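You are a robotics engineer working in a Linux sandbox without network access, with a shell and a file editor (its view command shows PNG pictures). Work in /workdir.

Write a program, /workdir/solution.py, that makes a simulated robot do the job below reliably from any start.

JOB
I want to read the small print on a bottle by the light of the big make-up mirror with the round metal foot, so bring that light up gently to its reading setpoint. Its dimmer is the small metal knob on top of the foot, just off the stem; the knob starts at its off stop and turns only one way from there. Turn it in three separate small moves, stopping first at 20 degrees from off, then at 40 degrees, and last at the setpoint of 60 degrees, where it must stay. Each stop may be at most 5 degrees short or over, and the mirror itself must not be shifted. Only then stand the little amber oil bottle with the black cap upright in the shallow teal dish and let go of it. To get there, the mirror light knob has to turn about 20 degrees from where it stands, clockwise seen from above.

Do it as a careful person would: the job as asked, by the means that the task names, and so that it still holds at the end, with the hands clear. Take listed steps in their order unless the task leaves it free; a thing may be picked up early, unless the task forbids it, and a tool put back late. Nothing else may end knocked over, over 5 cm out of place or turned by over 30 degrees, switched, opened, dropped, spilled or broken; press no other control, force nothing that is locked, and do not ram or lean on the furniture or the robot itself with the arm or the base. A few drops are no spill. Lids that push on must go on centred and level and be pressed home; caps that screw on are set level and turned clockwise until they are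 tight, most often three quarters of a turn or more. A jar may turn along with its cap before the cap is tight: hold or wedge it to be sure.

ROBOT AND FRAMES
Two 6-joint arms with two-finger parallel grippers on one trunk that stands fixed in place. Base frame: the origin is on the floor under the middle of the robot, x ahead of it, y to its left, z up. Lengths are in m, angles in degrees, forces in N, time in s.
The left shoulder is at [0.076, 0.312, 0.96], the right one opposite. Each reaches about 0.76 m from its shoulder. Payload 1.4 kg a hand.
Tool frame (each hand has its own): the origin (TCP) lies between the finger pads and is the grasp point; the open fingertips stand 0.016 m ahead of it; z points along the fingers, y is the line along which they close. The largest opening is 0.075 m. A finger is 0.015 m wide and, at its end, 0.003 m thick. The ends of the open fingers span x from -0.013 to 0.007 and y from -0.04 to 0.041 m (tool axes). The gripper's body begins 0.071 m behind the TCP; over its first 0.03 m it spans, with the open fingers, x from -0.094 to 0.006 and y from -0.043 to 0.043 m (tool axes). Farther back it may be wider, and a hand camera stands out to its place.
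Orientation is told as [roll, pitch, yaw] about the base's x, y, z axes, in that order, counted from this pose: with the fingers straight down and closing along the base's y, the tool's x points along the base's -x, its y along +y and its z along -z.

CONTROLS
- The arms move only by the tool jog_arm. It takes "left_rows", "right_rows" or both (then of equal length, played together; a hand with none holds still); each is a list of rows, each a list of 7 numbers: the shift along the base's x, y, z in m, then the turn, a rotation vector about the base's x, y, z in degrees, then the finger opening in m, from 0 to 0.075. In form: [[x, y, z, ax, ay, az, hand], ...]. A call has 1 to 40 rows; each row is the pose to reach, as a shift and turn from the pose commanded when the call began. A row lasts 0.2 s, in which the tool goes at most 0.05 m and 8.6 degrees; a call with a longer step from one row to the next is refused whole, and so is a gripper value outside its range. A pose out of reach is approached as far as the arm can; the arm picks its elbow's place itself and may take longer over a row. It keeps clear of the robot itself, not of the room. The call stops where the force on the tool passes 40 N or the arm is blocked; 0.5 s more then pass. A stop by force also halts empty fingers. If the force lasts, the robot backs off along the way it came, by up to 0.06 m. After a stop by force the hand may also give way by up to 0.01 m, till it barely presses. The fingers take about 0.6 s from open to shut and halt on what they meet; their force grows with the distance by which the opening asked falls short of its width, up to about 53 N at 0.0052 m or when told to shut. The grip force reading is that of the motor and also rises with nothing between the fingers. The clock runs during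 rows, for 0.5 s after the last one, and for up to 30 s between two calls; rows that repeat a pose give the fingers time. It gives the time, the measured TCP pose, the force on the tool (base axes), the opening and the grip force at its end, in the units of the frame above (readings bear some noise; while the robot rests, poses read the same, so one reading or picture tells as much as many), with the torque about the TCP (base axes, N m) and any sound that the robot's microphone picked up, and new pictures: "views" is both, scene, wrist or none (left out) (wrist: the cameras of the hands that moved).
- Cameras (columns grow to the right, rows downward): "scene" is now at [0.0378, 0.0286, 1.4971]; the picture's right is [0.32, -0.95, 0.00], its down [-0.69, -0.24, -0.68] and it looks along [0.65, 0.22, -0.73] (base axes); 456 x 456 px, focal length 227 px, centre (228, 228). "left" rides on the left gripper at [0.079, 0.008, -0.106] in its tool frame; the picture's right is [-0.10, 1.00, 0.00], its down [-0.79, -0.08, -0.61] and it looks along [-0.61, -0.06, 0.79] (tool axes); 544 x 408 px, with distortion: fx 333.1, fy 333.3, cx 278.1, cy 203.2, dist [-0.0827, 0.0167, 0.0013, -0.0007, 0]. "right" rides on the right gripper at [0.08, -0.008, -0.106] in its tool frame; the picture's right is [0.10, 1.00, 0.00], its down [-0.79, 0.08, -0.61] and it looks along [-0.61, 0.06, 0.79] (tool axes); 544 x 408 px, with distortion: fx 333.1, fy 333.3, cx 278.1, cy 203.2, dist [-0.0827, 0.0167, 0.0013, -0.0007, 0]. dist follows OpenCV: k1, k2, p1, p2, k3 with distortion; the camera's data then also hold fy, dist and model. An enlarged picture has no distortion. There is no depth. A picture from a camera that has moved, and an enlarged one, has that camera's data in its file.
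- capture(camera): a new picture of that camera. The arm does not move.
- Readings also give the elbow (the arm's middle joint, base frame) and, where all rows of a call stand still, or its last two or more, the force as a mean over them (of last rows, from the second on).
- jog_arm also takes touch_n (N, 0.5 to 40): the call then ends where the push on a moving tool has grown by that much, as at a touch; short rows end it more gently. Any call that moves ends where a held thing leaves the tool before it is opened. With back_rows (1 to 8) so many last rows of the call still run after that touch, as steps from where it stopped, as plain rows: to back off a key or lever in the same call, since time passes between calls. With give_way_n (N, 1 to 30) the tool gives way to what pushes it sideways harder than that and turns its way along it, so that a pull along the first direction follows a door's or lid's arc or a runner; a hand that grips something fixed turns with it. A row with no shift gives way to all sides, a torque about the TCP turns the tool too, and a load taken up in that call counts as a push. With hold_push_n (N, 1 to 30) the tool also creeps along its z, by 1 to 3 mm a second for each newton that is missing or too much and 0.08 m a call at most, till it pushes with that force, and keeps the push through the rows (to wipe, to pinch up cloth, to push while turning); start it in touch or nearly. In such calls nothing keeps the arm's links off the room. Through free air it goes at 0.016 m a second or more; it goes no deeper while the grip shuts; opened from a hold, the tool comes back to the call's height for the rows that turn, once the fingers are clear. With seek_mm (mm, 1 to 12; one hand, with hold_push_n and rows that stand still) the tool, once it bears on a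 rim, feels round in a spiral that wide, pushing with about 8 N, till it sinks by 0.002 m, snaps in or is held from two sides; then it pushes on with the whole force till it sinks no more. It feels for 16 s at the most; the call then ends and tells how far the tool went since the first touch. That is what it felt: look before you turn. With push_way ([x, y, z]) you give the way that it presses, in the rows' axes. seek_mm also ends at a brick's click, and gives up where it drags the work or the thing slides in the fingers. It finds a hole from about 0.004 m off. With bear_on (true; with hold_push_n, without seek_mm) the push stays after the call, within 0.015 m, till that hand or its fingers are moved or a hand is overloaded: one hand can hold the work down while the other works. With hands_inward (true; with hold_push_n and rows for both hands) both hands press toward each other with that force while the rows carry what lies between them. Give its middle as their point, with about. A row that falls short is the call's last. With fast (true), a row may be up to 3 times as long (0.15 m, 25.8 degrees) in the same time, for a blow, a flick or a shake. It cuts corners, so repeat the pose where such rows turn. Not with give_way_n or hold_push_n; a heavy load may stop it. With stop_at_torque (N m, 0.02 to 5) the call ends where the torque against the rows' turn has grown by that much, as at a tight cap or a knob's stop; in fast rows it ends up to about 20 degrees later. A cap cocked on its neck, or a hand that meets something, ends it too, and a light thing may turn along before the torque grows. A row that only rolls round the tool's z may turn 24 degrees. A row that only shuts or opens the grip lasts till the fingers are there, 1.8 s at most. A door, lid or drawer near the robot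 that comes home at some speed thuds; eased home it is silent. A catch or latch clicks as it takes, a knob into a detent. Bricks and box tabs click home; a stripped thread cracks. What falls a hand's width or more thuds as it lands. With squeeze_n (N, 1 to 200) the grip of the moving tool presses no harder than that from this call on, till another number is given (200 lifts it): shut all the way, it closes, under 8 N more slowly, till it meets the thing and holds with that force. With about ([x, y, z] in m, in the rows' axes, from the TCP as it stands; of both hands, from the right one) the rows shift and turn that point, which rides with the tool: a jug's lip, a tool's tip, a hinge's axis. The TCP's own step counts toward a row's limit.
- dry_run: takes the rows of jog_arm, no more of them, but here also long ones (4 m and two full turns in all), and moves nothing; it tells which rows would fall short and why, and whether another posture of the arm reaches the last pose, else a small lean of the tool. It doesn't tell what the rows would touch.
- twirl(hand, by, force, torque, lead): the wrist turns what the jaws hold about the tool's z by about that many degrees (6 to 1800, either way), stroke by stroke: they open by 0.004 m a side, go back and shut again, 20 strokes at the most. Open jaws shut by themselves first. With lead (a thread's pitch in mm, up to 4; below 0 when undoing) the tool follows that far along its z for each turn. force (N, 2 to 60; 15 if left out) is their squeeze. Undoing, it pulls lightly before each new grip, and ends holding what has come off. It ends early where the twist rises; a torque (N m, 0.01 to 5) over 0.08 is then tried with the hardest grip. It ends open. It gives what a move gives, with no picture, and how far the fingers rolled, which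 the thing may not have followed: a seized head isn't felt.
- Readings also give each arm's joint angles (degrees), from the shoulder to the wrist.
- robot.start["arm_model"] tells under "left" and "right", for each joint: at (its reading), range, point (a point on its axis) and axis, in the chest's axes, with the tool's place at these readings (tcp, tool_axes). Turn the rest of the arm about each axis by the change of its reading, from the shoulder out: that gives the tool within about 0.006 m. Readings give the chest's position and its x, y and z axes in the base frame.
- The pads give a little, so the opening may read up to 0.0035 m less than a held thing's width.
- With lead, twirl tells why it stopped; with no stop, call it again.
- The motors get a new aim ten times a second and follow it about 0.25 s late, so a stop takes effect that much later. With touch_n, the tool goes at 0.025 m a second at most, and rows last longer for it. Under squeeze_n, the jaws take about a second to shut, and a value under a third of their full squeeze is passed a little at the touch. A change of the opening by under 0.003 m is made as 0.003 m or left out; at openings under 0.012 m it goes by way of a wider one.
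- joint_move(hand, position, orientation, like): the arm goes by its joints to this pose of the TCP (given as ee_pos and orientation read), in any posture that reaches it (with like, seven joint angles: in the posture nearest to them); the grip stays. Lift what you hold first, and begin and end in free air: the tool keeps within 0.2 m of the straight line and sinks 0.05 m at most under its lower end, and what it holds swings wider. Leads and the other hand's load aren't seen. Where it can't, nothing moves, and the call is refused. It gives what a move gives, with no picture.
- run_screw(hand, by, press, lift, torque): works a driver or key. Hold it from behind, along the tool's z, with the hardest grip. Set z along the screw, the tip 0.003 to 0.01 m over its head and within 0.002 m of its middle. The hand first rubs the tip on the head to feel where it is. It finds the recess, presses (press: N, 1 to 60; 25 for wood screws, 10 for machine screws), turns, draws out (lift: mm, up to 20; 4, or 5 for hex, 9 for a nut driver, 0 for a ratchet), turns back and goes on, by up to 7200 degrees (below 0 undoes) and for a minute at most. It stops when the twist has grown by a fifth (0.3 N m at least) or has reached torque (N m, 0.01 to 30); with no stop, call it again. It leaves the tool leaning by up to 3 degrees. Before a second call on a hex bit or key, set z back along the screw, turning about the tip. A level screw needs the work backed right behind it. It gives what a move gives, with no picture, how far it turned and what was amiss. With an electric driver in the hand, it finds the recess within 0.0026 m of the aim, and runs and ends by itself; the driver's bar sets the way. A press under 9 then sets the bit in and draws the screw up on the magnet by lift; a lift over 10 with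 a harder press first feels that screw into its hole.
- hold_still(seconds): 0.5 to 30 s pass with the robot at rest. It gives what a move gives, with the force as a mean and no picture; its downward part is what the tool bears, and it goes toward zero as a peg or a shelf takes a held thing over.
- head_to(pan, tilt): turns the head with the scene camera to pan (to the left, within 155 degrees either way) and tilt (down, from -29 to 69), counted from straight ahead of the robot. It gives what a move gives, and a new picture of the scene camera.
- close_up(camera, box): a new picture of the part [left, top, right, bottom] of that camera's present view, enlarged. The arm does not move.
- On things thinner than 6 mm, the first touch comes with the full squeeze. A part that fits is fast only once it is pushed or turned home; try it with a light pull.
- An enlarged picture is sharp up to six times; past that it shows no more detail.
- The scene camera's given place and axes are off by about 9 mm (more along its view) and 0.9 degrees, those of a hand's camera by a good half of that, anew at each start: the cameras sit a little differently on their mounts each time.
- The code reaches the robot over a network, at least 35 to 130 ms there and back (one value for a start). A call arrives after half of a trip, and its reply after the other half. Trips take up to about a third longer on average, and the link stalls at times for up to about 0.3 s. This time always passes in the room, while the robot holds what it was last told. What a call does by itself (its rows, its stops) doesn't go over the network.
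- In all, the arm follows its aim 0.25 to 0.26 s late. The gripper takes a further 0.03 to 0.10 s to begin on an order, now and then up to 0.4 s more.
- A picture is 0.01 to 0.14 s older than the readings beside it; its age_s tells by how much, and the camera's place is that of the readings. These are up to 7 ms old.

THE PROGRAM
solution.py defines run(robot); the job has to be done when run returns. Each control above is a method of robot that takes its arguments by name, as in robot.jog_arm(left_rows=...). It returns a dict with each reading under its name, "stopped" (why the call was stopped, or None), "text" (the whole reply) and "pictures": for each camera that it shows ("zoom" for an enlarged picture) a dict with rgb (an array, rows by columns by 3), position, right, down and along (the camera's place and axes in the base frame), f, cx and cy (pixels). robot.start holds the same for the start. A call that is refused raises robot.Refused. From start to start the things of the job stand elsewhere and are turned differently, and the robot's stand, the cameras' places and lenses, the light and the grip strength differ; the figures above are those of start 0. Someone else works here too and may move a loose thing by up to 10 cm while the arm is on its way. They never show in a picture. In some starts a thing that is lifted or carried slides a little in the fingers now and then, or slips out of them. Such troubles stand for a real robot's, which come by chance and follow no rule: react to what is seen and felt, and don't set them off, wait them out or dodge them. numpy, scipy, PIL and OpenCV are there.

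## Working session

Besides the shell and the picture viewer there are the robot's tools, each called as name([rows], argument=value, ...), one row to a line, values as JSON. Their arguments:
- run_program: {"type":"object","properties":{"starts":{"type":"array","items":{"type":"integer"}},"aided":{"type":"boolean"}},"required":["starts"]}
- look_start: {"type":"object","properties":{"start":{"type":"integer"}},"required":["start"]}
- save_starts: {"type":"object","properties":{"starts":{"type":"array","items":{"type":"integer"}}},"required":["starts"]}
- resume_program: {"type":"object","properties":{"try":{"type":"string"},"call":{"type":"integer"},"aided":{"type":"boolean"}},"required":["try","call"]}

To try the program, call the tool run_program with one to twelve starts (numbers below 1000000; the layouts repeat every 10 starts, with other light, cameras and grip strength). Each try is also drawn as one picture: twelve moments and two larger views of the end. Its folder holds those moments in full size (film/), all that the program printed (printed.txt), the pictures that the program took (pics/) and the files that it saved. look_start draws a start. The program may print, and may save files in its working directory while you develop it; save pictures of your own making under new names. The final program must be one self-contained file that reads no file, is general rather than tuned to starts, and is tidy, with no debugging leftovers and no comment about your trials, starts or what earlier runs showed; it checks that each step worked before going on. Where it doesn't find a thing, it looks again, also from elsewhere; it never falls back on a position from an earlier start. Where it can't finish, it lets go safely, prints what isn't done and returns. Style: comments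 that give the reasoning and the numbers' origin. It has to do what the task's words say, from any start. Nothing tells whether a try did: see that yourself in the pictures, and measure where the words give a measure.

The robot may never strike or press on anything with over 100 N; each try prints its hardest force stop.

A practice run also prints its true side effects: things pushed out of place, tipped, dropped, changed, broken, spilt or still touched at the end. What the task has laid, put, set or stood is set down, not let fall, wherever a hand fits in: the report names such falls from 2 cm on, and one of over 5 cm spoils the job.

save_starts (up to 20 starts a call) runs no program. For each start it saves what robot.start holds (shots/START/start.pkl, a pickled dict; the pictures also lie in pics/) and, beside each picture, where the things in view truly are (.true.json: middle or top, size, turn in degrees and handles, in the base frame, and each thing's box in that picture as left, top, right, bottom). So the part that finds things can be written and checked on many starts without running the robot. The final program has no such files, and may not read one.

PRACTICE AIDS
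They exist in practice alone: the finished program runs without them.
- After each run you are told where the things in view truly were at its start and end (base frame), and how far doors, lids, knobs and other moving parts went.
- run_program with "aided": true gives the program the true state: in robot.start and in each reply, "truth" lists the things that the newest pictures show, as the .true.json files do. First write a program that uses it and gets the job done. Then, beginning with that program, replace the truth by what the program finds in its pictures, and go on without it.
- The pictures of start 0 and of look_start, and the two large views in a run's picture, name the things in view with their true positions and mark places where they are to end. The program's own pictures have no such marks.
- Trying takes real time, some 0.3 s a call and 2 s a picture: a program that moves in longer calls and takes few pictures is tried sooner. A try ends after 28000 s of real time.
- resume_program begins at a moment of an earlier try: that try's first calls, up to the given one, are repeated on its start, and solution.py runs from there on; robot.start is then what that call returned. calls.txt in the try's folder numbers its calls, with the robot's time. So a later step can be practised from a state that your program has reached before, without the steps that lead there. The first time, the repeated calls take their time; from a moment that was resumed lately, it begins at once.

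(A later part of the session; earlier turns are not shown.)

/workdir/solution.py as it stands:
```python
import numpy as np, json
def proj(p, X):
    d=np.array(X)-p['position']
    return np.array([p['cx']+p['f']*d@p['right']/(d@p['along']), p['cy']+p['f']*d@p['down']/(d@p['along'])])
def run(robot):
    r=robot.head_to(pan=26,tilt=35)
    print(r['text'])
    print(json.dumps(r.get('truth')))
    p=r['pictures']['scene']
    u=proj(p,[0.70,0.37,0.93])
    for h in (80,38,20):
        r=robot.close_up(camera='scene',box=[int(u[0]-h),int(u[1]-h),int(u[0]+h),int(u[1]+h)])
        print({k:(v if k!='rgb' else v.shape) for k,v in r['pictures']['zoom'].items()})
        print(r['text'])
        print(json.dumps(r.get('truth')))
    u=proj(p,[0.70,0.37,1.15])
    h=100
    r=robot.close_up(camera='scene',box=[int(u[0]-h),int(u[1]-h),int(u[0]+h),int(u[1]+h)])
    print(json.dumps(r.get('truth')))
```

```bash
cd /workdir; ls runs/002_start0 runs/002_start0/pics; cut -c1-600 runs/002_start0/printed.txt | head -60; cat runs/002_start0/calls.txt
```

```text
runs/002_start0:
calls.txt
film
film.png
pics
printed.txt
solution.py

runs/002_start0/pics:
000_left.json
000_left.png
000_right.json
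000_right.png
000_scene.json
000_scene.png
001_scene.json
001_scene.png
002_zoom.json
002_zoom.png
003_zoom.json
003_zoom.png
004_zoom.json
004_zoom.png
005_zoom.json
005_zoom.png
clock: 1.2
left_ee_pos: [0.2347, 0.4601, 1.0352]
left_orientation: [0.0, 0.4, 0.4]
left_wrist_force: [-0.1, 0.1, -0.1]
left_ft_torque: [-0.02, -0.04, 0.01]
left_gripper_width: 0.0751
left_gripper_force: 0.1
left_joint angles: [-36.1, 1.2, 0.0, 90.9, 88.2, 90.3, -35.7]
left_elbow: [0.0809, 0.3151, 1.224]
right_ee_pos: [0.3058, -0.3024, 0.884]
right_orientation: [-0.3, -0.1, 0.0]
right_wrist_force: [0.2, -0.3, 1.5]
right_ft_torque: [-0.01, 0.0, 0.02]
right_gripper_width: 0.0751
right_gripper_force: 0.0
right_joint angles: [-0.3, 7.9, 0.0, 118.4, 53.5, 90.3, -0.3]
right_elbow: [0.116, -0.3, 1.2209]
chest position: [0.0, 0.0, 0.96]
chest axes: [[1.0, 0.0, 0.0], [0.0, 1.0, 0.0], [0.0, 0.0, 1.0]]
head pan, tilt: [26.0, 35.1]
[{"name": "oil dropper bottle", "centre": [0.381, 0.109, 0.94], "size": [0.032, 0.032, 0.08], "yaw": -83.0, "tilt": 0, "foot_top_z": [0.9, 0.98]}, {"name": "ring dish", "centre": [0.481, 0.136, 0.909], "size": [0.116, 0.113, 0.018], "yaw": -64.0, "tilt": 0, "foot_top_z": [0.9, 0.918]}, {"name": "white face cloth", "centre": [0.471, 0.362, 0.907], "corners": [[0.637, 0.327, 0.908], [0.601, 0.467, 0.915], [0.308, 0.392, 0.916], [0.339, 0.254, 0.905]], "top_z": 0.927, "own_corners": [[0.339, 0.254, 0.905], [0.343, 0.258, 0.91], [0.637, 0.327, 0.908], [0.633, 0.33, 0.903]], "lies_open": 0.5}, {"na
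{'position': array([0.0426, 0.0431, 1.5164]), 'right': array([ 0.4379, -0.899 ,  0.    ]), 'down': array([-0.5167, -0.2516, -0.8184]), 'along': array([ 0.7358,  0.3583, -0.5747]), 'f': 647.6, 'cx': 233.7, 'cy': 188.1, 'age_s': 0.069, 'rgb': (456, 456, 3)}
2.85 times; it has an f, cx and cy of its own
[{"name": "mirror light knob", "centre": [0.671, 0.388, 0.955], "handles": [[0.671, 0.388, 0.956]], "moves": "turns", "axis": [0.0, 0.0, -1.0], "pivot": [0.671, 0.388, 0.946], "now": 0.0, "shut_open": [0.0, 90.0]}, {"name": "oil dropper bottle", "centre": [0.381, 0.109, 0.94], "size": [0.032, 0.032, 0.08], "yaw": -83.0, "tilt": 0, "foot_top_z": [0.9, 0.98]}, {"name": "ring dish", "centre": [0.481, 0.136, 0.909], "size": [0.116, 0.113, 0.018], "yaw": -64.0, "tilt": 0, "foot_top_z": [0.9, 0.918]}, {"name": "white face cloth", "centre": [0.471, 0.362, 0.907], "corners": [[0.637, 0.327, 0.908], [0
{'position': array([0.0426, 0.0431, 1.5164]), 'right': array([ 0.4379, -0.899 ,  0.    ]), 'down': array([-0.5166, -0.2516, -0.8184]), 'along': array([ 0.7358,  0.3583, -0.5747]), 'f': 1363.5, 'cx': 240.0, 'cy': 144.0, 'age_s': 0.099, 'rgb': (456, 456, 3)}
6.00 times; it has an f, cx and cy of its own
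[{"name": "mirror light knob", "centre": [0.671, 0.388, 0.955], "handles": [[0.671, 0.388, 0.956]], "moves": "turns", "axis": [0.0, 0.0, -1.0], "pivot": [0.671, 0.388, 0.946], "now": 0.0, "shut_open": [0.0, 90.0]}, {"name": "oil dropper bottle", "centre": [0.381, 0.109, 0.94], "size": [0.032, 0.032, 0.08], "yaw": -83.0, "tilt": 0, "foot_top_z": [0.9, 0.98]}, {"name": "ring dish", "centre": [0.481, 0.136, 0.909], "size": [0.116, 0.113, 0.018], "yaw": -64.0, "tilt": 0, "foot_top_z": [0.9, 0.918]}, {"name": "white face cloth", "centre": [0.471, 0.362, 0.907], "corners": [[0.637, 0.327, 0.908], [0
{'position': array([0.0426, 0.0431, 1.5164]), 'right': array([ 0.4379, -0.899 ,  0.    ]), 'down': array([-0.5166, -0.2516, -0.8184]), 'along': array([ 0.7358,  0.3583, -0.5747]), 'f': 2590.6, 'cx': 250.8, 'cy': 68.4, 'age_s': 0.085, 'rgb': (456, 456, 3)}
11.40 times; it has an f, cx and cy of its own
[{"name": "mirror light knob", "centre": [0.671, 0.388, 0.955], "handles": [[0.671, 0.388, 0.956]], "moves": "turns", "axis": [0.0, 0.0, -1.0], "pivot": [0.671, 0.388, 0.946], "now": 0.0, "shut_open": [0.0, 90.0]}, {"name": "oil dropper bottle", "centre": [0.381, 0.109, 0.94], "size": [0.032, 0.032, 0.08], "yaw": -83.0, "tilt": 0, "foot_top_z": [0.9, 0.98]}, {"name": "ring dish", "centre": [0.481, 0.136, 0.909], "size": [0.116, 0.113, 0.018], "yaw": -64.0, "tilt": 0, "foot_top_z": [0.9, 0.918]}, {"name": "white face cloth", "centre": [0.471, 0.362, 0.907], "corners": [[0.637, 0.327, 0.908], [0
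[{"name": "mirror light knob", "centre": [0.671, 0.388, 0.955], "handles": [[0.671, 0.388, 0.956]], "moves": "turns", "axis": [0.0, 0.0, -1.0], "pivot": [0.671, 0.388, 0.946], "now": 0.0, "shut_open": [0.0, 90.0]}, {"name": "oil dropper bottle", "centre": [0.381, 0.109, 0.94], "size": [0.032, 0.032, 0.08], "yaw": -83.0, "tilt": 0, "foot_top_z": [0.9, 0.98]}, {"name": "ring dish", "centre": [0.481, 0.136, 0.909], "size": [0.116, 0.113, 0.018], "yaw": -64.0, "tilt": 0, "foot_top_z": [0.9, 0.918]}, {"name": "white face cloth", "centre": [0.471, 0.362, 0.907], "corners": [[0.637, 0.327, 0.908], [0
1 1.2 s head_to
2 1.3 s close_up
3 1.5 s close_up
4 1.6 s close_up
5 1.7 s close_up
```

View /workdir/runs/002_start0/film.png

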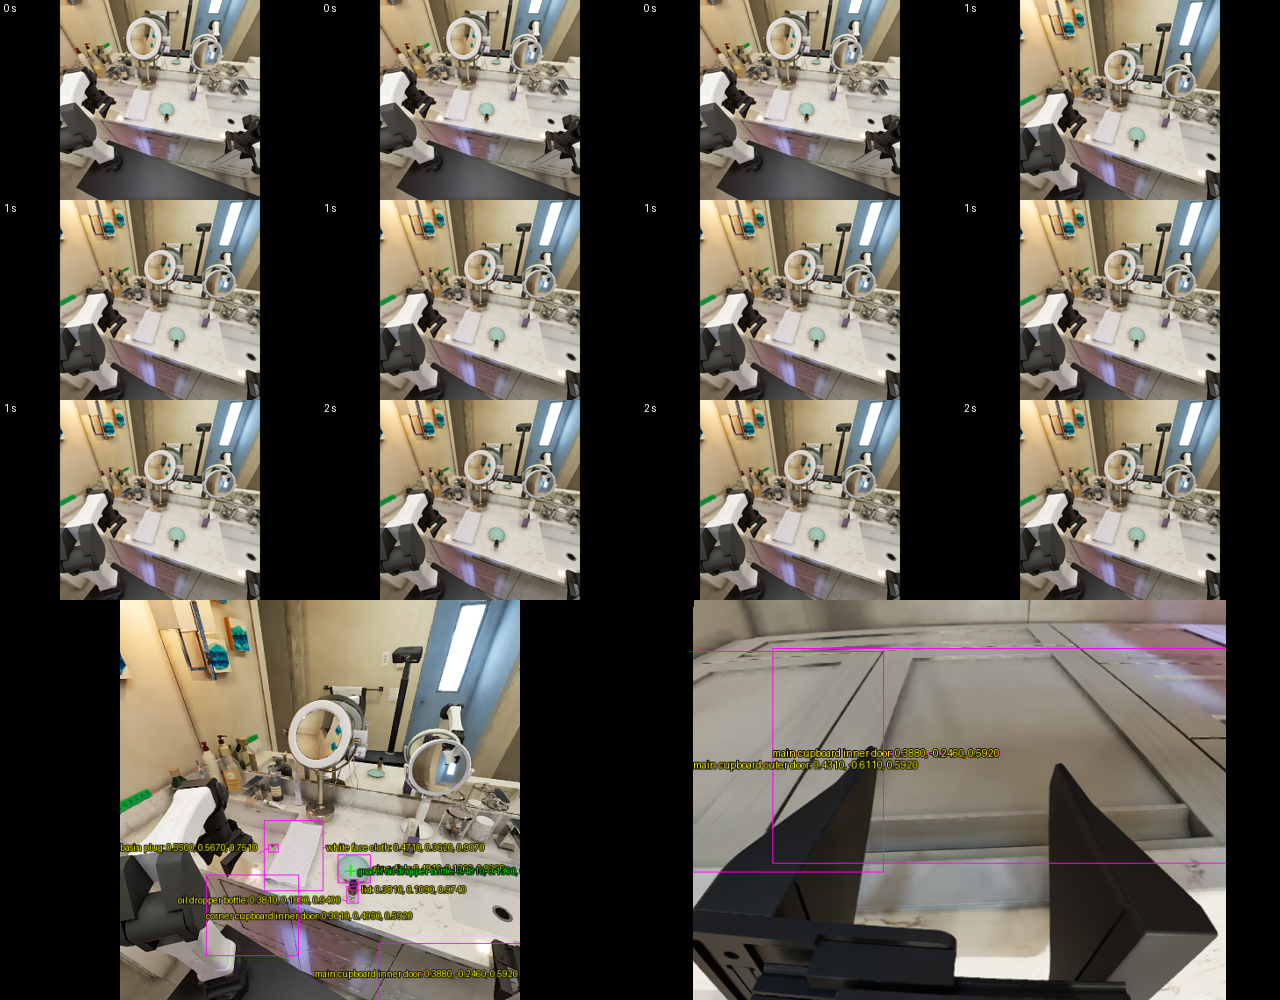

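```bash
cd /workdir; python3 -c "
import cv2, numpy as np
ims=[cv2.resize(cv2.imread(f'runs/002_start0/pics/00{i}_zoom.png'),None,fx=1.7,fy=1.7,interpolation=cv2.INTER_CUBIC) for i in (2,3,4,5)]
cv2.imwrite('w/a.png',np.vstack([np.hstack(ims[:2]),np.hstack(ims[2:])]))"
```

```text
(no output)
```

View /workdir/w/a.png

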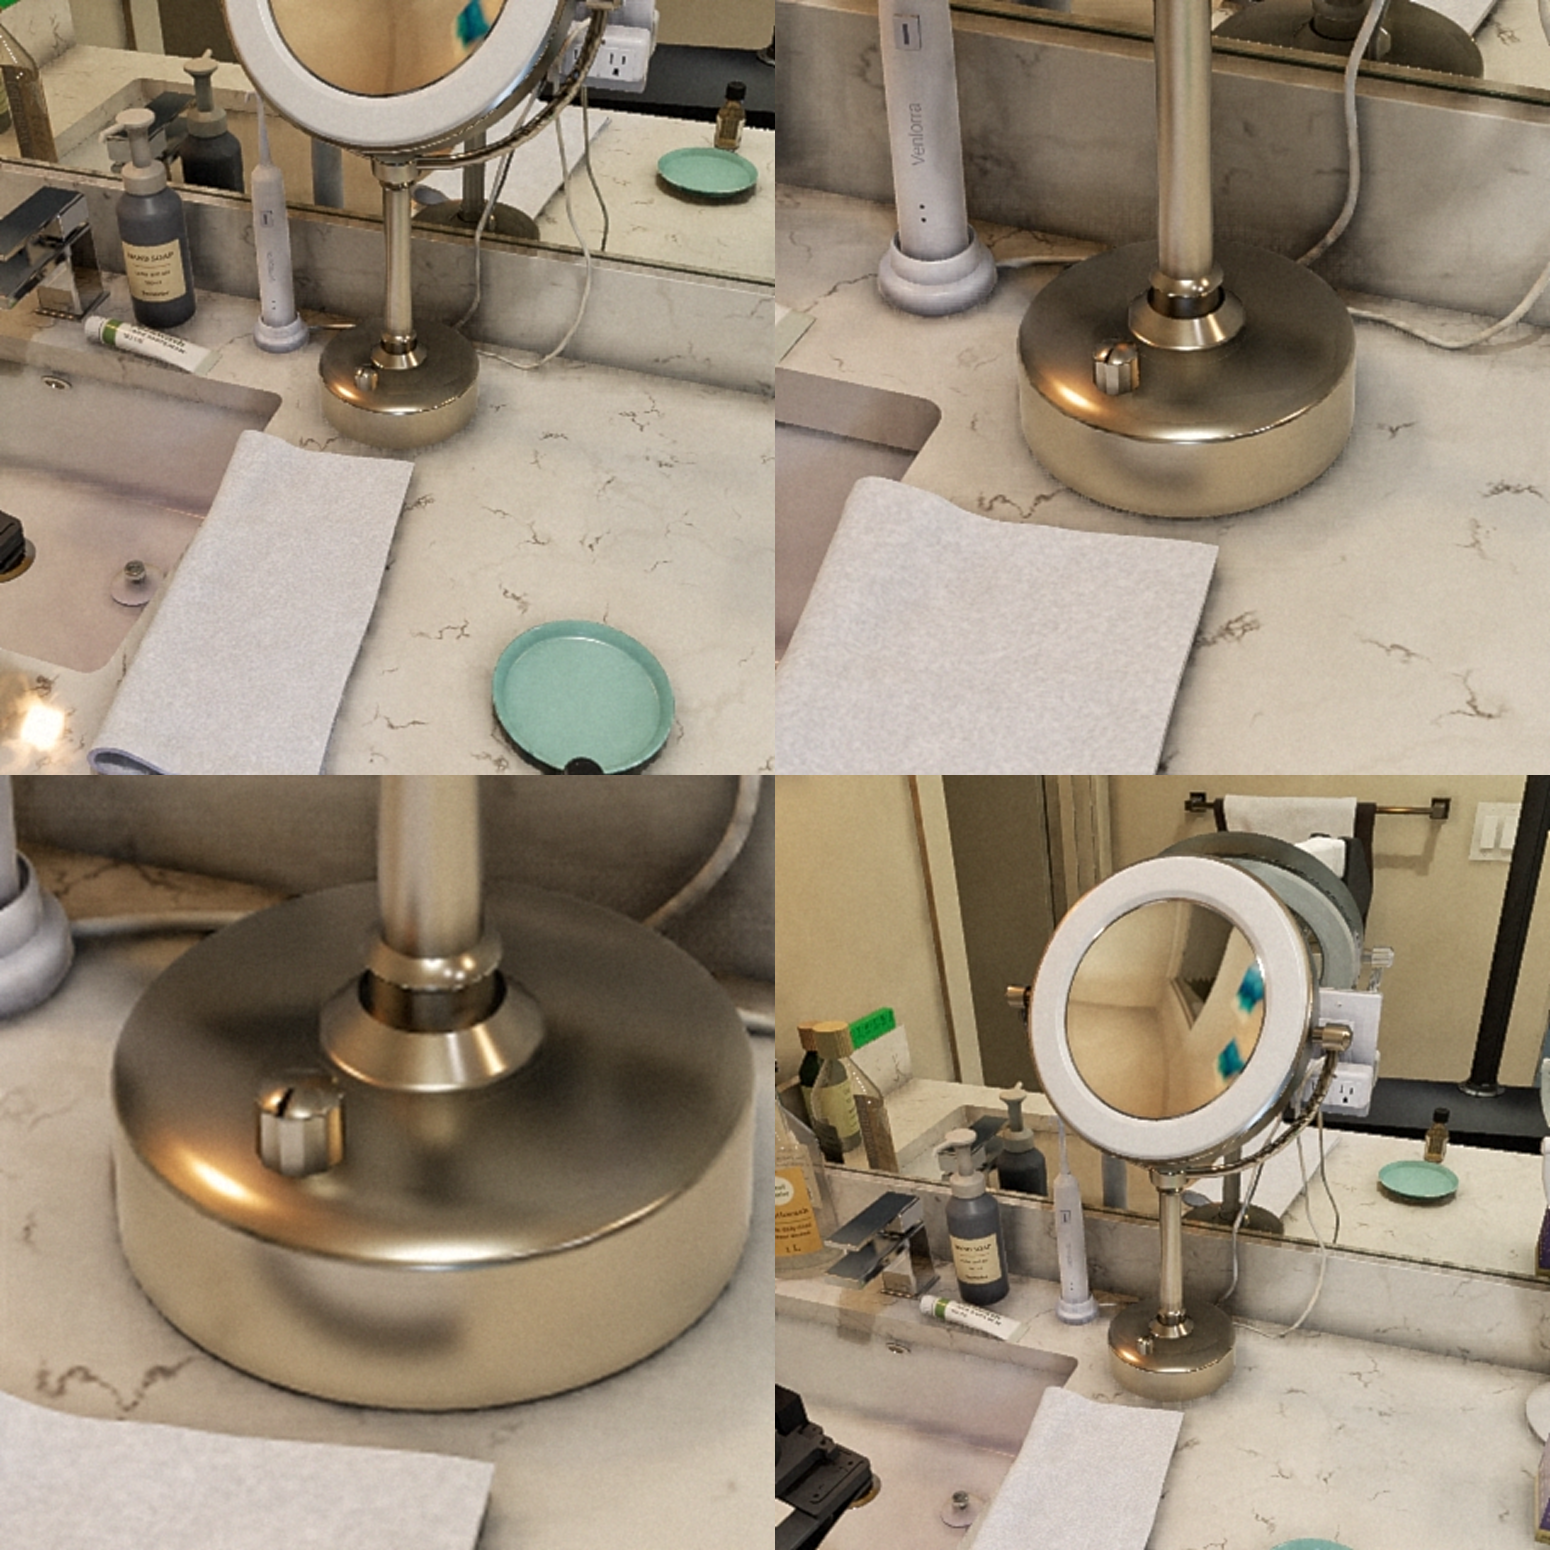

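```bash
cd /workdir; cat > kin.py <<'EOF'
import numpy as np, pickle, json
from scipy.spatial.transform import Rotation as Rot
from scipy.optimize import least_squares
R0=np.diag([-1.,1,-1])
def rpy(o): return Rot.from_euler('xyz',o,degrees=True).as_matrix()@R0
def fk(m,q,chest=np.array([0,0,.96])):
    R=np.eye(3);t=np.zeros(3)
    for i in range(7):
        a=np.array(m['axis'][i],float)
        if not a.any(): continue
        Ri=Rot.from_rotvec(a/np.linalg.norm(a)*np.radians(q[i]-m['at'][i])).as_matrix()
        p=np.array(m['point'][i]); t=t+R@(p-Ri@p); R=R@Ri
    return R@m['tcp']+t+chest, R@np.array(m['tool_axes']).T
def ik(m,p,R,q0=(0,50,0,60,20,90,0)):
    idx=[0,1,3,4,5,6]; rg=np.array(m['range'])[idx]; rg[2,0]=14
    def f(x):
        q=np.zeros(7);q[idx]=x;pp,RR=fk(m,q)
        return np.r_[(pp-p)*1000,Rot.from_matrix(RR@R.T).as_rotvec()*300]
    s=least_squares(f,np.array(q0,float)[idx],bounds=(rg[:,0],rg[:,1]))
    return s.x,np.linalg.norm(s.fun)
if __name__=='__main__':
    for s in range(10):
        d=pickle.load(open(f'shots/{s}/start.pkl','rb'));m=d['arm_model']['left']
        T={t['name']:t for t in json.load(open(f'shots/{s}/pics/000_scene.true.json'))['things']}
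        a=np.radians(T['oil dropper bottle']['yaw']+83);c=np.array(T['white face cloth']['centre'][:2])
        k=c+np.array([[np.cos(a),-np.sin(a)],[np.sin(a),np.cos(a)]])@[.2,.026]
        az=np.degrees(np.arctan2(k[1]-.3,k[0]-.06))
        print(s,'knob',k.round(3),'r',np.hypot(k[0]-.06,k[1]-.3).round(3),'az',az.round(1),'room',np.degrees(a).round()+7)
        for pit in (48,55,60):
            o=[]
            for dy in (0,10,30):
                R=rpy([0,-pit,az+dy]);p=np.r_[k,.959]-.008*R[:,2]
                x,e=ik(m,p,R);o.append(f'{x.round().astype(int)} {e:.0f}')
            if s in(0,2,8,9): print('   ',pit,o)
EOF
python3 kin.py
python3 - <<'EOF'
import json,numpy as np
def ray(fn,u,v):
    c=json.load(open(fn));return np.array(c['position']),np.array(c['along'])+(u-c['cx'])/c['f']*np.array(c['right'])+(v-c['cy'])/c['f']*np.array(c['down'])
def atz(fn,u,v,z):
    o,d=ray(fn,u,v);return o+d*(z-o[2])/d[2]
f='/workdir/runs/002_start0/pics/004_zoom.json'
print('knob top',atz(f,300/1.7,(1097-775)/1.7,.964))
print('cone L,R',atz(f,320/1.7,(1020-775)/1.7,.949),atz(f,547/1.7,(1020-775)/1.7,.949))
print('rim L,R,front',atz(f,111/1.7,(1080-775)/1.7,.938),atz(f,755/1.7,(1070-775)/1.7,.938),atz(f,430/1.7,(1268-775)/1.7,.938),atz(f,430/1.7,(1408-775)/1.7,.9))
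EOF
```

```text
0 knob [0.671 0.388] r 0.617 az 8.2 room 7.0
    48 ['[-8 46 54 32 90  0] 0', '[-6 47 53 33 99  8] 0', '[ -3  55  37  46 115  25] 0']
    55 ['[-8 40 70 15 90  0] 0', '[ -6  40  69  17 100   7] 0', '[ -2  46  57  28 119  23] 0']
    60 ['[-8 37 79  5 90  0] 0', '[ -6  37  78   6 101   6] 0', '[ -1  43  67  16 122  21] 0']
1 knob [0.703 0.429] r 0.656 az 11.3 room 7.0
2 knob [0.694 0.475] r 0.658 az 15.4 room 39.0
    48 ['[-15  68  14  50  90   0] 4', '[-14  68  14  50  99   8] 6', '[-11  68  14  53 115  24] 20']
    55 ['[-15  52  49  24  90   0] 0', '[-13  53  47  26 100   7] 0', '[ -9  69  14  48 119  23] 0']
    60 ['[-15  47  61  12  90   0] 0', '[-13  48  59  13 101   6] 0', '[ -9  56  44  26 121  20] 0']
3 knob [0.691 0.383] r 0.636 az 7.5 room 1.0
4 knob [0.68  0.352] r 0.623 az 4.8 room 3.0
5 knob [0.676 0.384] r 0.622 az 7.8 room 7.0
6 knob [0.701 0.426] r 0.654 az 11.1 room 6.0
7 knob [0.693 0.32 ] r 0.633 az 1.8 room 1.0
8 knob [0.745 0.26 ] r 0.687 az -3.4 room -7.0
    48 ['[ 3 69 14 46 90  0] 25', '[ 5 69 14 46 98  8] 27', '[  8  70  14  49 114  23] 41']
    55 ['[ 3 70 14 41 90  0] 3', '[  5  70  14  41 100   7] 5', '[  9  71  14  43 118  21] 21']
    60 ['[ 3 57 42 20 90  0] 0', '[  6  59  40  22 101   6] 0', '[ 10  71  14  39 121  20] 8']
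9 knob [0.712 0.294] r 0.652 az -0.5 room 0.0
    48 ['[ 0 66 17 49 90  0] 0', '[ 2 67 14 51 99  8] 2', '[  5  68  14  54 115  24] 16']
    55 ['[ 0 50 53 23 90  0] 0', '[  3  51  51  24 100   7] 0', '[  7  61  30  40 119  23] 0']
    60 ['[ 0 45 64 11 90  0] 0', '[  3  46  63  12 101   6] 0', '[  7  53  48  24 121  21] 0']
knob top [0.6726653  0.37867129 0.964     ]
cone L,R [0.71568988 0.39632236 0.949     ] [0.73708376 0.35240114 0.949     ]
rim L,R,front [0.68980441 0.43380342 0.938     ] [0.75382445 0.31046239 0.938     ] [0.66340484 0.34457495 0.938     ] [0.66343651 0.34456903 0.9       ]
```

```bash
cd /workdir; cat > base.py <<'EOF'
import json, pickle
import numpy as np
from scipy.spatial.transform import Rotation as Rot
R0=np.diag([-1.,1,-1])
np.set_printoptions(precision=4,suppress=True,linewidth=200)
def rpy(o): return Rot.from_euler('xyz',o,degrees=True).as_matrix()@R0
def to_rpy(R): return Rot.from_matrix(R@R0).as_euler('xyz',degrees=True)
def proj(p, X):
    d=np.array(X)-p['position']
    return np.array([p['cx']+p['f']*d@p['right']/(d@p['along']), p['cy']+p['f']*d@p['down']/(d@p['along'])])
class Arm:
    def __init__(s,robot,side):
        s.robot=robot;s.side=side;s.last=robot.start
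        s.p=np.array(s.last[side+'_ee_pos']);s.R=rpy(s.last[side+'_orientation']);s.g=min(.075,s.last[side+'_gripper_width'])
    def pos(s): return np.array(s.last[s.side+'_ee_pos'])
    def rot(s): return rpy(s.last[s.side+'_orientation'])
    def rows(s,poses,**kw):
        rows=[[*map(float,p-s.p),*map(float,Rot.from_matrix(R@s.R.T).as_rotvec(degrees=True)),float(g)] for p,R,g in poses]
        s.last=s.robot.jog_arm(**{s.side+'_rows':rows},**kw)
        if s.last['stopped']:
            print('STOP',s.last['stopped']);s.p=s.pos();s.R=s.rot()
        else: s.p,s.R=np.array(poses[-1][0]),poses[-1][1]
        s.g=poses[-1][2]
        return s.last
    def move(s,p=None,R=None,g=None,step=.03,ang=6,hold=0,**kw):
        p=s.p if p is None else np.array(p,float);R=s.R if R is None else R;g=s.g if g is None else g
        rv=Rot.from_matrix(R@s.R.T).as_rotvec()
        n=int(min(40-hold,max(1,np.ceil(np.linalg.norm(p-s.p)/step),np.ceil(np.degrees(np.linalg.norm(rv))/ang))))
        poses=[(s.p+(p-s.p)*t,Rot.from_rotvec(rv*t).as_matrix()@s.R,g) for t in list(np.arange(1,n+1)/n)+[1]*hold]
        return s.rows(poses,**kw)
    def rep(s,tag=''):
        l=s.last;k=s.side
        print(tag,'t',l['clock'],'pos',s.pos(),'err mm',((s.pos()-s.p)*1000).round(1),'rerr',Rot.from_matrix(s.rot()@s.R.T).as_rotvec(degrees=True).round(1),'F',l[k+'_wrist_force'],'T',l[k+'_ft_torque'],'w',l[k+'_gripper_width'],l[k+'_gripper_force'],'q',l[k+'_joint angles'])
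def zoom(robot,cam,pic,X,h):
    u=proj(pic,X);H,W=pic['rgb'].shape[:2];hy=h*H/W
    u=np.clip(u,[h,hy],[W-h,H-hy])
    return robot.close_up(camera=cam,box=[float(u[0]-h),float(u[1]-hy),float(u[0]+h),float(u[1]+hy)])
def truth(r,name):
    for t in r.get('truth',[]):
        if t['name']==name: return t
def get_knob(robot):
    r=robot.head_to(pan=24,tilt=35);p=r['pictures']['scene']
    r=zoom(robot,'scene',p,[.7,.37,.93],70)
    return np.array(truth(r,'mirror light knob')['centre']),p
EOF
cat > e1.py <<'EOF'
def run(robot):
    K,sp=get_knob(robot)
    a=Arm(robot,'left')
    az=np.degrees(np.arctan2(K[1]-.3,K[0]-.06));d=np.array([np.cos(np.radians(az)),np.sin(np.radians(az)),0])
    a.move([a.p[0],a.p[1],1.08]);a.rep()
    for pit,back,up in ((20,.13,.08),(35,.07,.05),(50,.05,.04)):
        R=rpy([0,-pit,az])
        r=a.move(K-back*d+[0,0,up],R,views='wrist',hold=1);a.rep(f'p{pit}')
        zoom(robot,'left',r['pictures']['left'],K,70)
    r=a.move(K-.035*d+[0,0,.025],rpy([0,-55,az]),g=.035,views='both',hold=2);a.rep()
    zoom(robot,'left',r['pictures']['left'],K,70)
    zoom(robot,'scene',r['pictures']['scene'],K-.06*d,50)
    b=Arm(robot,'right')
    b.move([b.p[0],b.p[1],1.1])
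    r=b.move([.52,.05,1.04],rpy([0,-35,70]),views='wrist',hold=1);b.rep()
    zoom(robot,'right',r['pictures']['right'],K-.06*d,130)
EOF
cat base.py e1.py > solution.py
```

```text
(no output)
```

run_program(starts=[0], aided=true)

```text
start 0: the program ran to its end; ended at 16 s after 15 calls; force stops 0; side effects: none; picture: runs/003_start0/film.png
truly, at the start (base frame, m): oil dropper bottle middle [0.381, 0.109, 0.94], turned -83.0 degrees; ring dish middle [0.481, 0.136, 0.909], turned -64.0 degrees; white face cloth middle [0.471, 0.362, 0.907], its own corners [[0.339, 0.254, 0.905], [0.343, 0.258, 0.91], [0.637, 0.327, 0.908], [0.633, 0.33, 0.903]], 50% lying open; main cupboard inner door middle [0.388, -0.246, 0.592], turned to 0.0 degrees (shut 0.0, open 100.0); lid middle [0.381, 0.109, 0.974], turned -83.0 degrees; basin plug middle [0.55, 0.567, 0.751], turned -83.0 degrees; main cupboard outer door middle [0.431, -0.611, 0.592], turned to 0.0 degrees (shut 0.0, open 92.0); corner cupboard inner door middle [0.301, 0.495, 0.592], turned to 0.0 degrees (shut 0.0, open 100.0)
truly, at the end (base frame, m): mirror light knob middle [0.671, 0.388, 0.955], turned to 0.0 degrees (shut 0.0, open 90.0); oil dropper bottle middle [0.381, 0.109, 0.94], turned -83.0 degrees; ring dish middle [0.481, 0.136, 0.909], turned -64.0 degrees; lighted make-up mirror middle [0.719, 0.38, 1.096], turned -89.0 degrees; lid middle [0.381, 0.109, 0.974], turned -83.0 degrees; white face cloth middle [0.471, 0.362, 0.907], its own corners [[0.339, 0.254, 0.905], [0.343, 0.258, 0.91], [0.637, 0.327, 0.908], [0.633, 0.33, 0.903]], 50% lying open; bandage box middle [0.667, -0.028, 0.951], turned -83.0 degrees; power flosser middle [0.753, 0.522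, 1.036], turned -71.0 degrees; flosser base cord middle [0.814, 0.372, 0.999]; flosser button middle [0.74, 0.517, 1.039], slid to -0.0 (shut 0.0, open 0.002); flosser base middle [0.753, 0.522, 0.912], turned -83.0 degrees; mirror cord middle [0.806, 0.277, 1.041]; top vanity drawer middle [0.515, 0.145, 0.771], slid to 0.0 (shut 0.0, open 0.38); toothpaste tube middle [0.685, 0.619, 0.912], turned 95.0 degrees; hand soap bottle middle [0.742, 0.647, 0.982], turned -63.0 degrees; basin plug middle [0.55, 0.567, 0.751], turned -83.0 degrees
truly, parts that move: main cupboard inner door turns from 0 (shut) to 100 (open) degrees: 0 at the start, 0 to 0 on the way, 0 at the end; main cupboard outer door turns from 0 (shut) to 92 (open) degrees: 0 at the start, 0 to 0 on the way, 0 at the end; corner cupboard inner door turns from 0 (shut) to 100 (open) degrees: 0 at the start, 0 to 0 on the way, 0 at the end; mirror light knob turns from 0 (shut) to 90 (open) degrees: 0 at the start, 0 to 0 on the way, 0 at the end; flosser button slides from 0 (shut) to 2 (open) mm: -0 at the start, -0 to -0 on the way, -0 at the end; top vanity drawer slides from 0 (shut) to 380 (open) mm: 0 at the start, 0 to 0 on the way, 0 at the end; lighted mirror head turns from -10 (shut) to 32 (open) degrees: 29.6 at the start, 29.6 to 29.6 on the way, 29.6 at the end; soap pump slides from 0 (shut) to 12 (open) mm: -0 at the start, -0 to -0 on the way, -0 at the end
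 t 2.2 pos [0.2347 0.4601 1.0352] err mm [  0.1  -0.1 -44.8] rerr [0. 0. 0.] F [0.1, -0.1, 0.0] T [0.04, 0.04, 0.02] w 0.0751 0.0 q [-36.1, 1.2, 0.0, 90.9, 88.2, 90.3, -35.7]
p20 t 5.4 pos [0.5426 0.3715 0.9924] err mm [  0.3   2.  -42.6] rerr [-0.1 -0.3 -0.2] F [11.0, 1.4, 4.7] T [-0.04, 0.05, -0.05] w 0.0751 0.1 q [-8.5, 46.1, 0.0, 36.8, 76.8, 89.7, -0.5]
p35 t 7.0 pos [0.6007 0.3793 0.9544] err mm [ -1.    1.3 -50.6] rerr [-0.1  0.8  0. ] F [10.6, 2.0, 2.3] T [0.02, 0.05, 0.02] w 0.0751 0.0 q [-8.4, 42.0, 0.0, 56.9, 47.0, 89.9, -0.2]
p50 t 8.5 pos [0.6213 0.3824 0.9446] err mm [ -0.2   1.5 -50.4] rerr [-0.1  0.9 -0.2] F [6.1, 0.9, 1.5] T [-0.02, 0.05, -0.01] w 0.0751 0.0 q [-8.4, 33.6, 0.0, 80.3, 17.0, 89.8, -0.3]
 t 9.9 pos [0.6372 0.3844 0.9431] err mm [  0.8   1.4 -36.9] rerr [-0.  -0.5 -0.1] F [-1.3, -0.4, 1.1] T [0.02, 0.05, -0.01] w 0.0352 0.0 q [-8.4, 33.7, 0.0, 84.9, 6.0, 89.7, 0.0]
 t 15.5 pos [0.509  0.0239 0.9869] err mm [-11.  -26.1 -53.1] rerr [-0.7  0.9 -5.4] F [0.1, -0.1, 1.8] T [0.0, -0.04, -0.09] w 0.0751 0.0 q [32.6, 58.7, 0.0, 17.5, 74.3, 72.4, -27.1]
```

```bash
cd /workdir; cat > mont.py <<'EOF'
import cv2,sys,glob,numpy as np
# mont.py run cols height idx...
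run=glob.glob(f'runs/{sys.argv[1]}*')[0];cols=int(sys.argv[2]);H=int(sys.argv[3])
fs=[]
for a in sys.argv[4:]:
    fs+=sorted(glob.glob(f'{run}/pics/{int(a):03d}_*.png')) if a.isdigit() else sorted(glob.glob(f'{run}/{a}'))
W=int(H*4/3);ims=[]
for f in fs:
    im=cv2.imread(f)
    k=min(H/im.shape[0],W/im.shape[1]);im=cv2.resize(im,None,fx=k,fy=k,interpolation=cv2.INTER_AREA if k<1 else cv2.INTER_CUBIC)
    c=np.zeros((H,W,3),np.uint8);c[:im.shape[0],:im.shape[1]]=im[:H,:W]
    cv2.putText(c,f.split('/')[-1][:-4],(4,16),0,.55,(0,0,255),2);ims.append(c)
while len(ims)%cols: ims.append(np.zeros_like(ims[0]))
cv2.imwrite('w/a.png',np.vstack([np.hstack(ims[i:i+cols]) for i in range(0,len(ims),cols)]))
EOF
ls runs/003_start0/pics/*.png | xargs -n1 basename | tr '\n' ' '; python3 mont.py 003 3 408 3 4 5 6 7 8 9 10 11 12 13
```

```text
000_left.png 000_right.png 000_scene.png 001_scene.png 002_zoom.png 004_left.png 005_zoom.png 006_left.png 008_zoom.png 009_left.png 010_zoom.png 011_left.png 011_scene.png 012_zoom.png 013_zoom.png 015_right.png 017_zoom.png 
```

View /workdir/w/a.png

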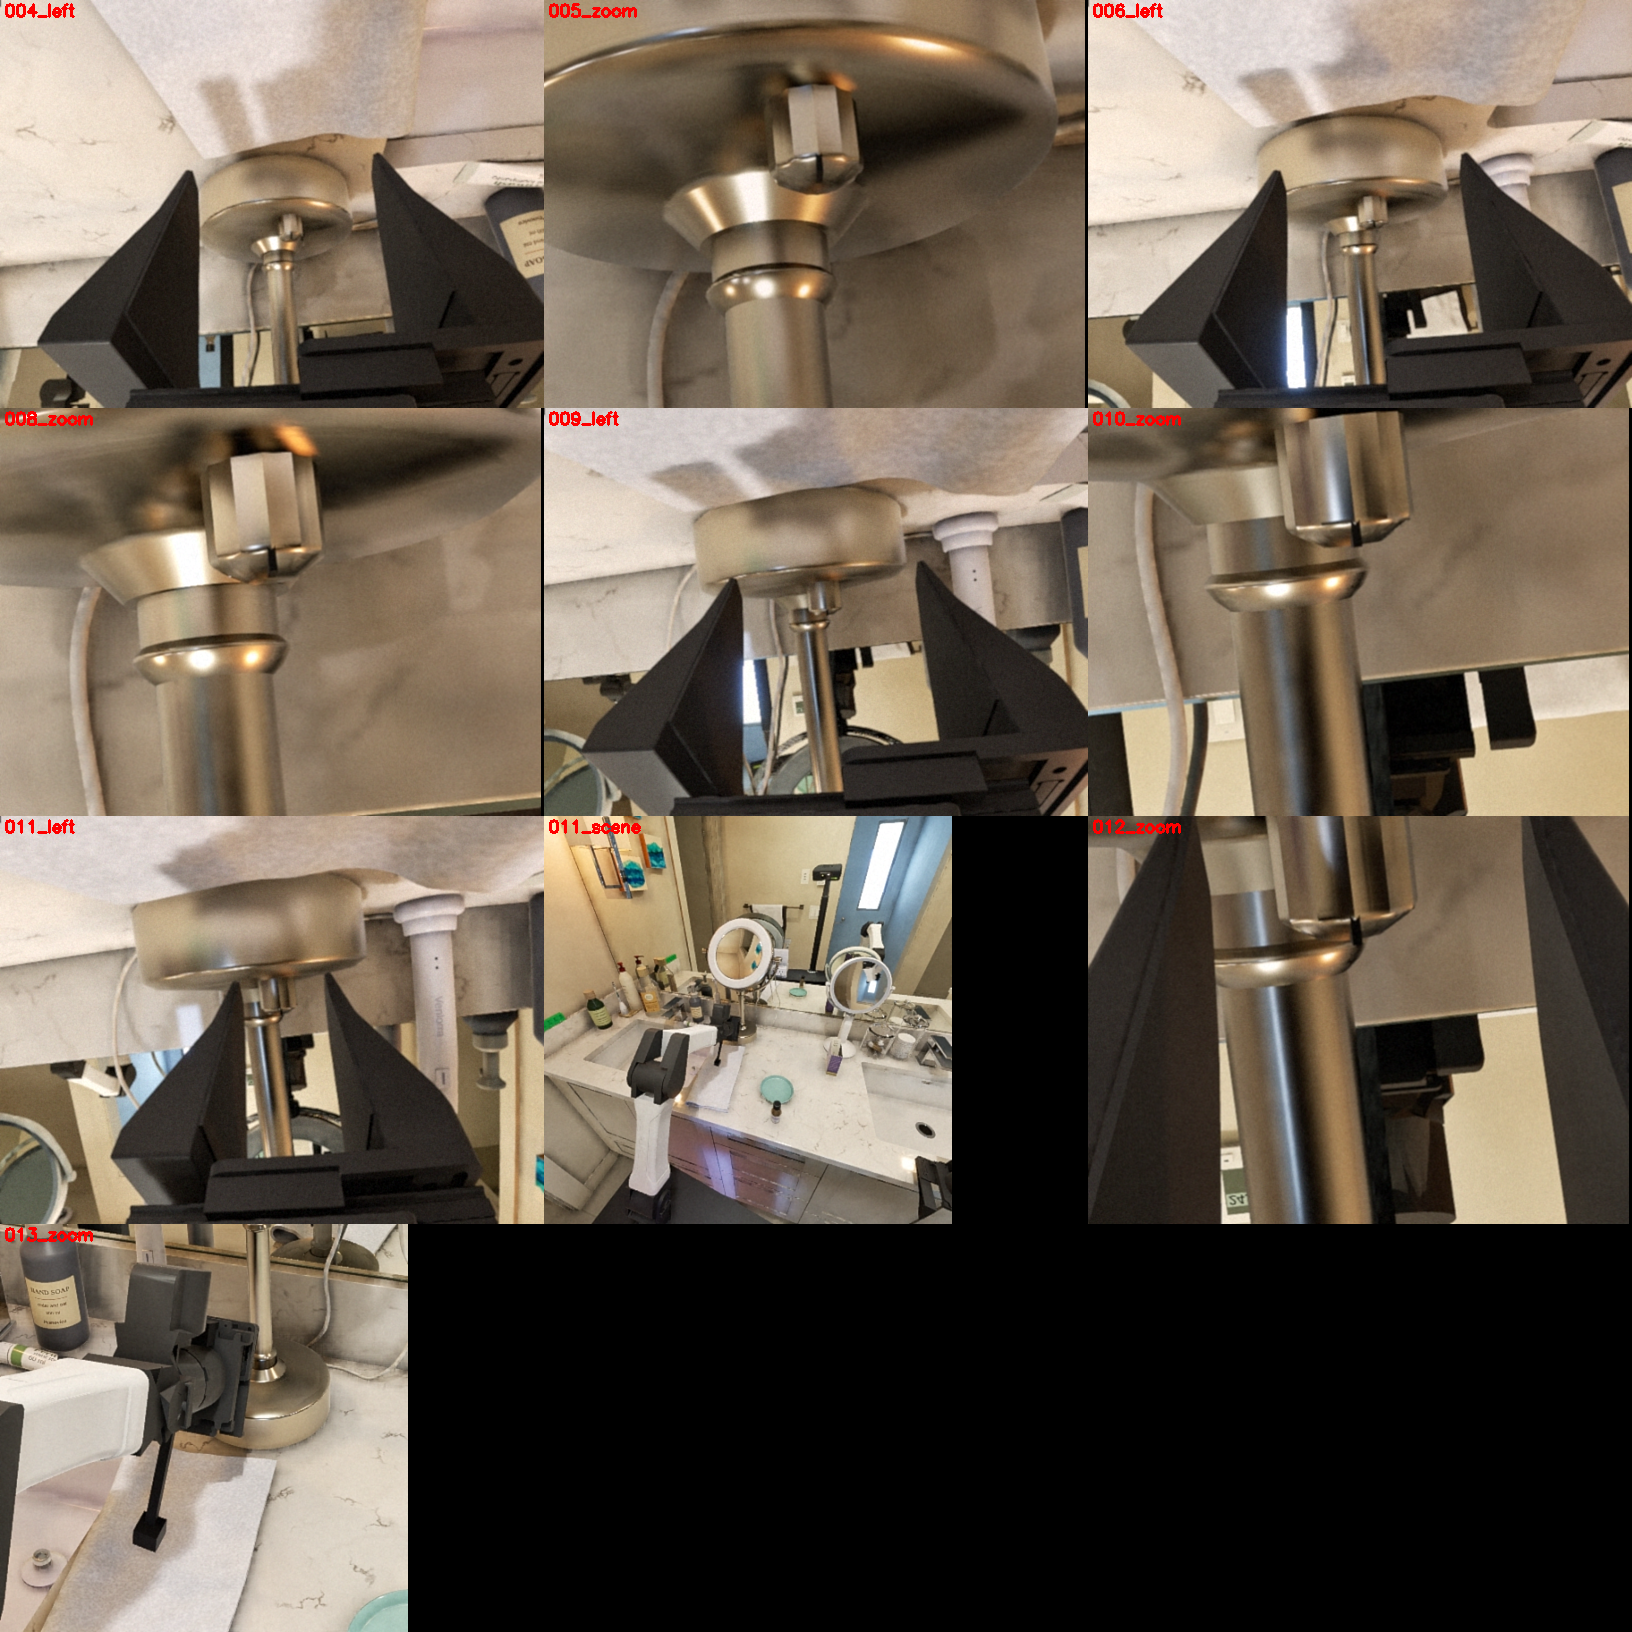

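```bash
cd /workdir; ls; python3 -c "
import cv2, numpy as np
a=cv2.imread('runs/003_start0/pics/005_zoom.png')[50:230,190:360][::-1,::-1]
b=cv2.imread('runs/003_start0/pics/008_zoom.png')[10:190,180:350][::-1,::-1]
c=cv2.imread('runs/003_start0/pics/010_zoom.png')[0:180,170:340][::-1,::-1]
cv2.imwrite('w/a.png',cv2.resize(np.hstack([a,b,c]),None,fx=3,fy=3,interpolation=cv2.INTER_CUBIC))"; cat runs/003_start0/pics/004_left.json; echo; cat runs/003_start0/pics/005_zoom.json; echo; cat runs/003_start0/calls.txt
```

```text
base.py
e1.py
kin.py
mont.py
pics
runs
shots
solution.py
start0
w
{"position": [0.4299, 0.3633, 1.0651], "right": [-0.0477, 0.9983, 0.0327], "down": [0.5315, -0.0023, 0.8471], "along": [0.8457, 0.0578, -0.5305], "f": 333.1, "cx": 278.1, "cy": 203.2, "fy": 333.3, "dist": [-0.0827, 0.0167, 0.0013, -0.0007, 0], "model": "radial", "age_s": 0.071}
{"position": [0.4297, 0.3632, 1.0643], "right": [-0.0474, 0.9983, 0.0318], "down": [0.5348, -0.0015, 0.8451], "along": [0.8437, 0.057, -0.5338], "f": 1281.2, "cx": 224.2, "cy": 33.7, "age_s": 0.067}
1 1.2 s head_to
2 1.3 s close_up
3 2.2 s jog_arm
4 5.4 s jog_arm
5 5.5 s close_up
6 7.0 s jog_arm
7 7.1 s close_up
8 8.5 s jog_arm
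9 8.7 s close_up
10 9.9 s jog_arm
11 10.0 s close_up
12 10.1 s close_up
13 11.9 s jog_arm
14 15.5 s jog_arm
15 15.6 s close_up
```

View /workdir/w/a.png

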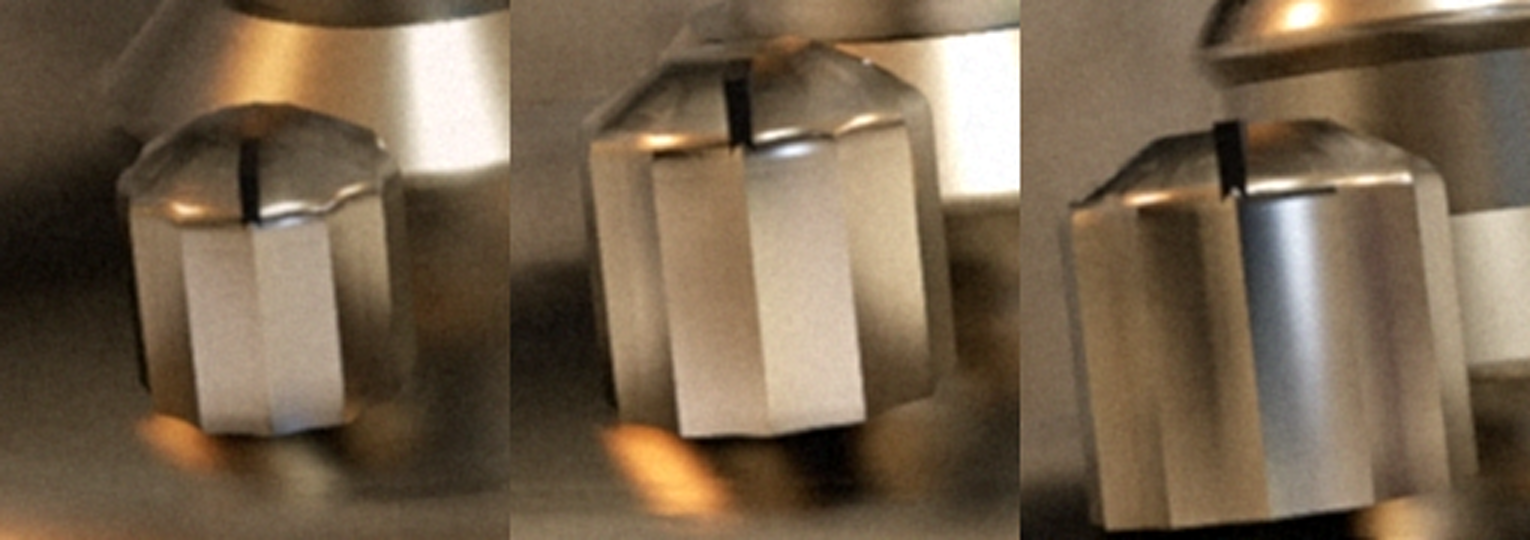

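```bash
cd /workdir; python3 mont.py 003 2 500 15 17
```

```text
(no output)
```

View /workdir/w/a.png

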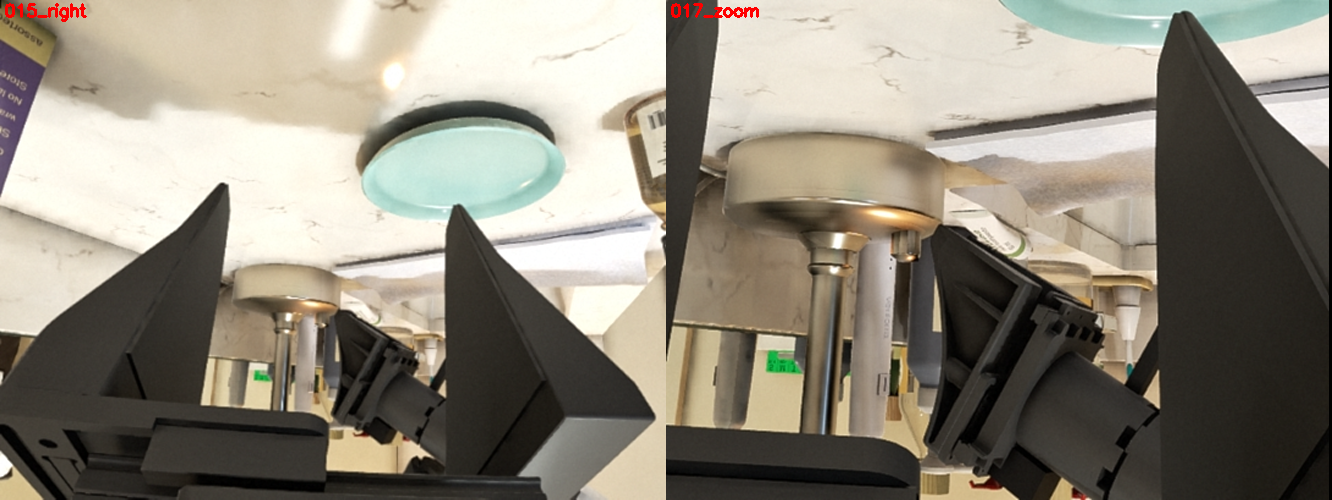

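```bash
cd /workdir; cat > e2.py <<'EOF'
def run(robot):
    K,sp=get_knob(robot)
    a=Arm(robot,'left')
    print(robot.dry_run(left_rows=[[0,0,.04,0,0,0,.075]])['text'])
    r=robot.jog_arm(left_rows=[[0,0,.02,0,0,0,.075]]);print(r['text'][:300], '...', r['text'][-400:], [k for k in r])
    az=np.degrees(np.arctan2(K[1]-.3,K[0]-.06));d=np.array([np.cos(np.radians(az)),np.sin(np.radians(az)),0]);n=np.array([-d[1],d[0],0]);z=np.array([0,0,1.])
    a.move([.35,.40,1.05],rpy([0,-25,az]));a.rep()
    P=K-.08*d+[0,0,.03];R=rpy([0,-55,az])
    a.move(P,R,g=.035);a.rep()
    for i in range(4):
        a.last=robot.hold_still(seconds=.5);print('   settle',((a.pos()-P)*1000).round(1))
    for name,ax,st in (('z',z,.002),('n',n,.001),('d',d,.001)):
        for k in [1,2,3,4,5,6,7,8,7,6,5,4,3,2,1,0,-1,-2,-3,-4,-3,-2,-1,0]:
            a.move(P+ax*st*k,hold=3);e=(a.pos()-P)*1000
            print(name,k*st*1000,np.array([e@d,e@n,e@z]).round(1),Rot.from_matrix(a.rot()@R.T).as_rotvec(degrees=True).round(1),a.last['left_wrist_force'])
EOF
cat base.py e2.py > solution.py
```

```text
(no output)
```

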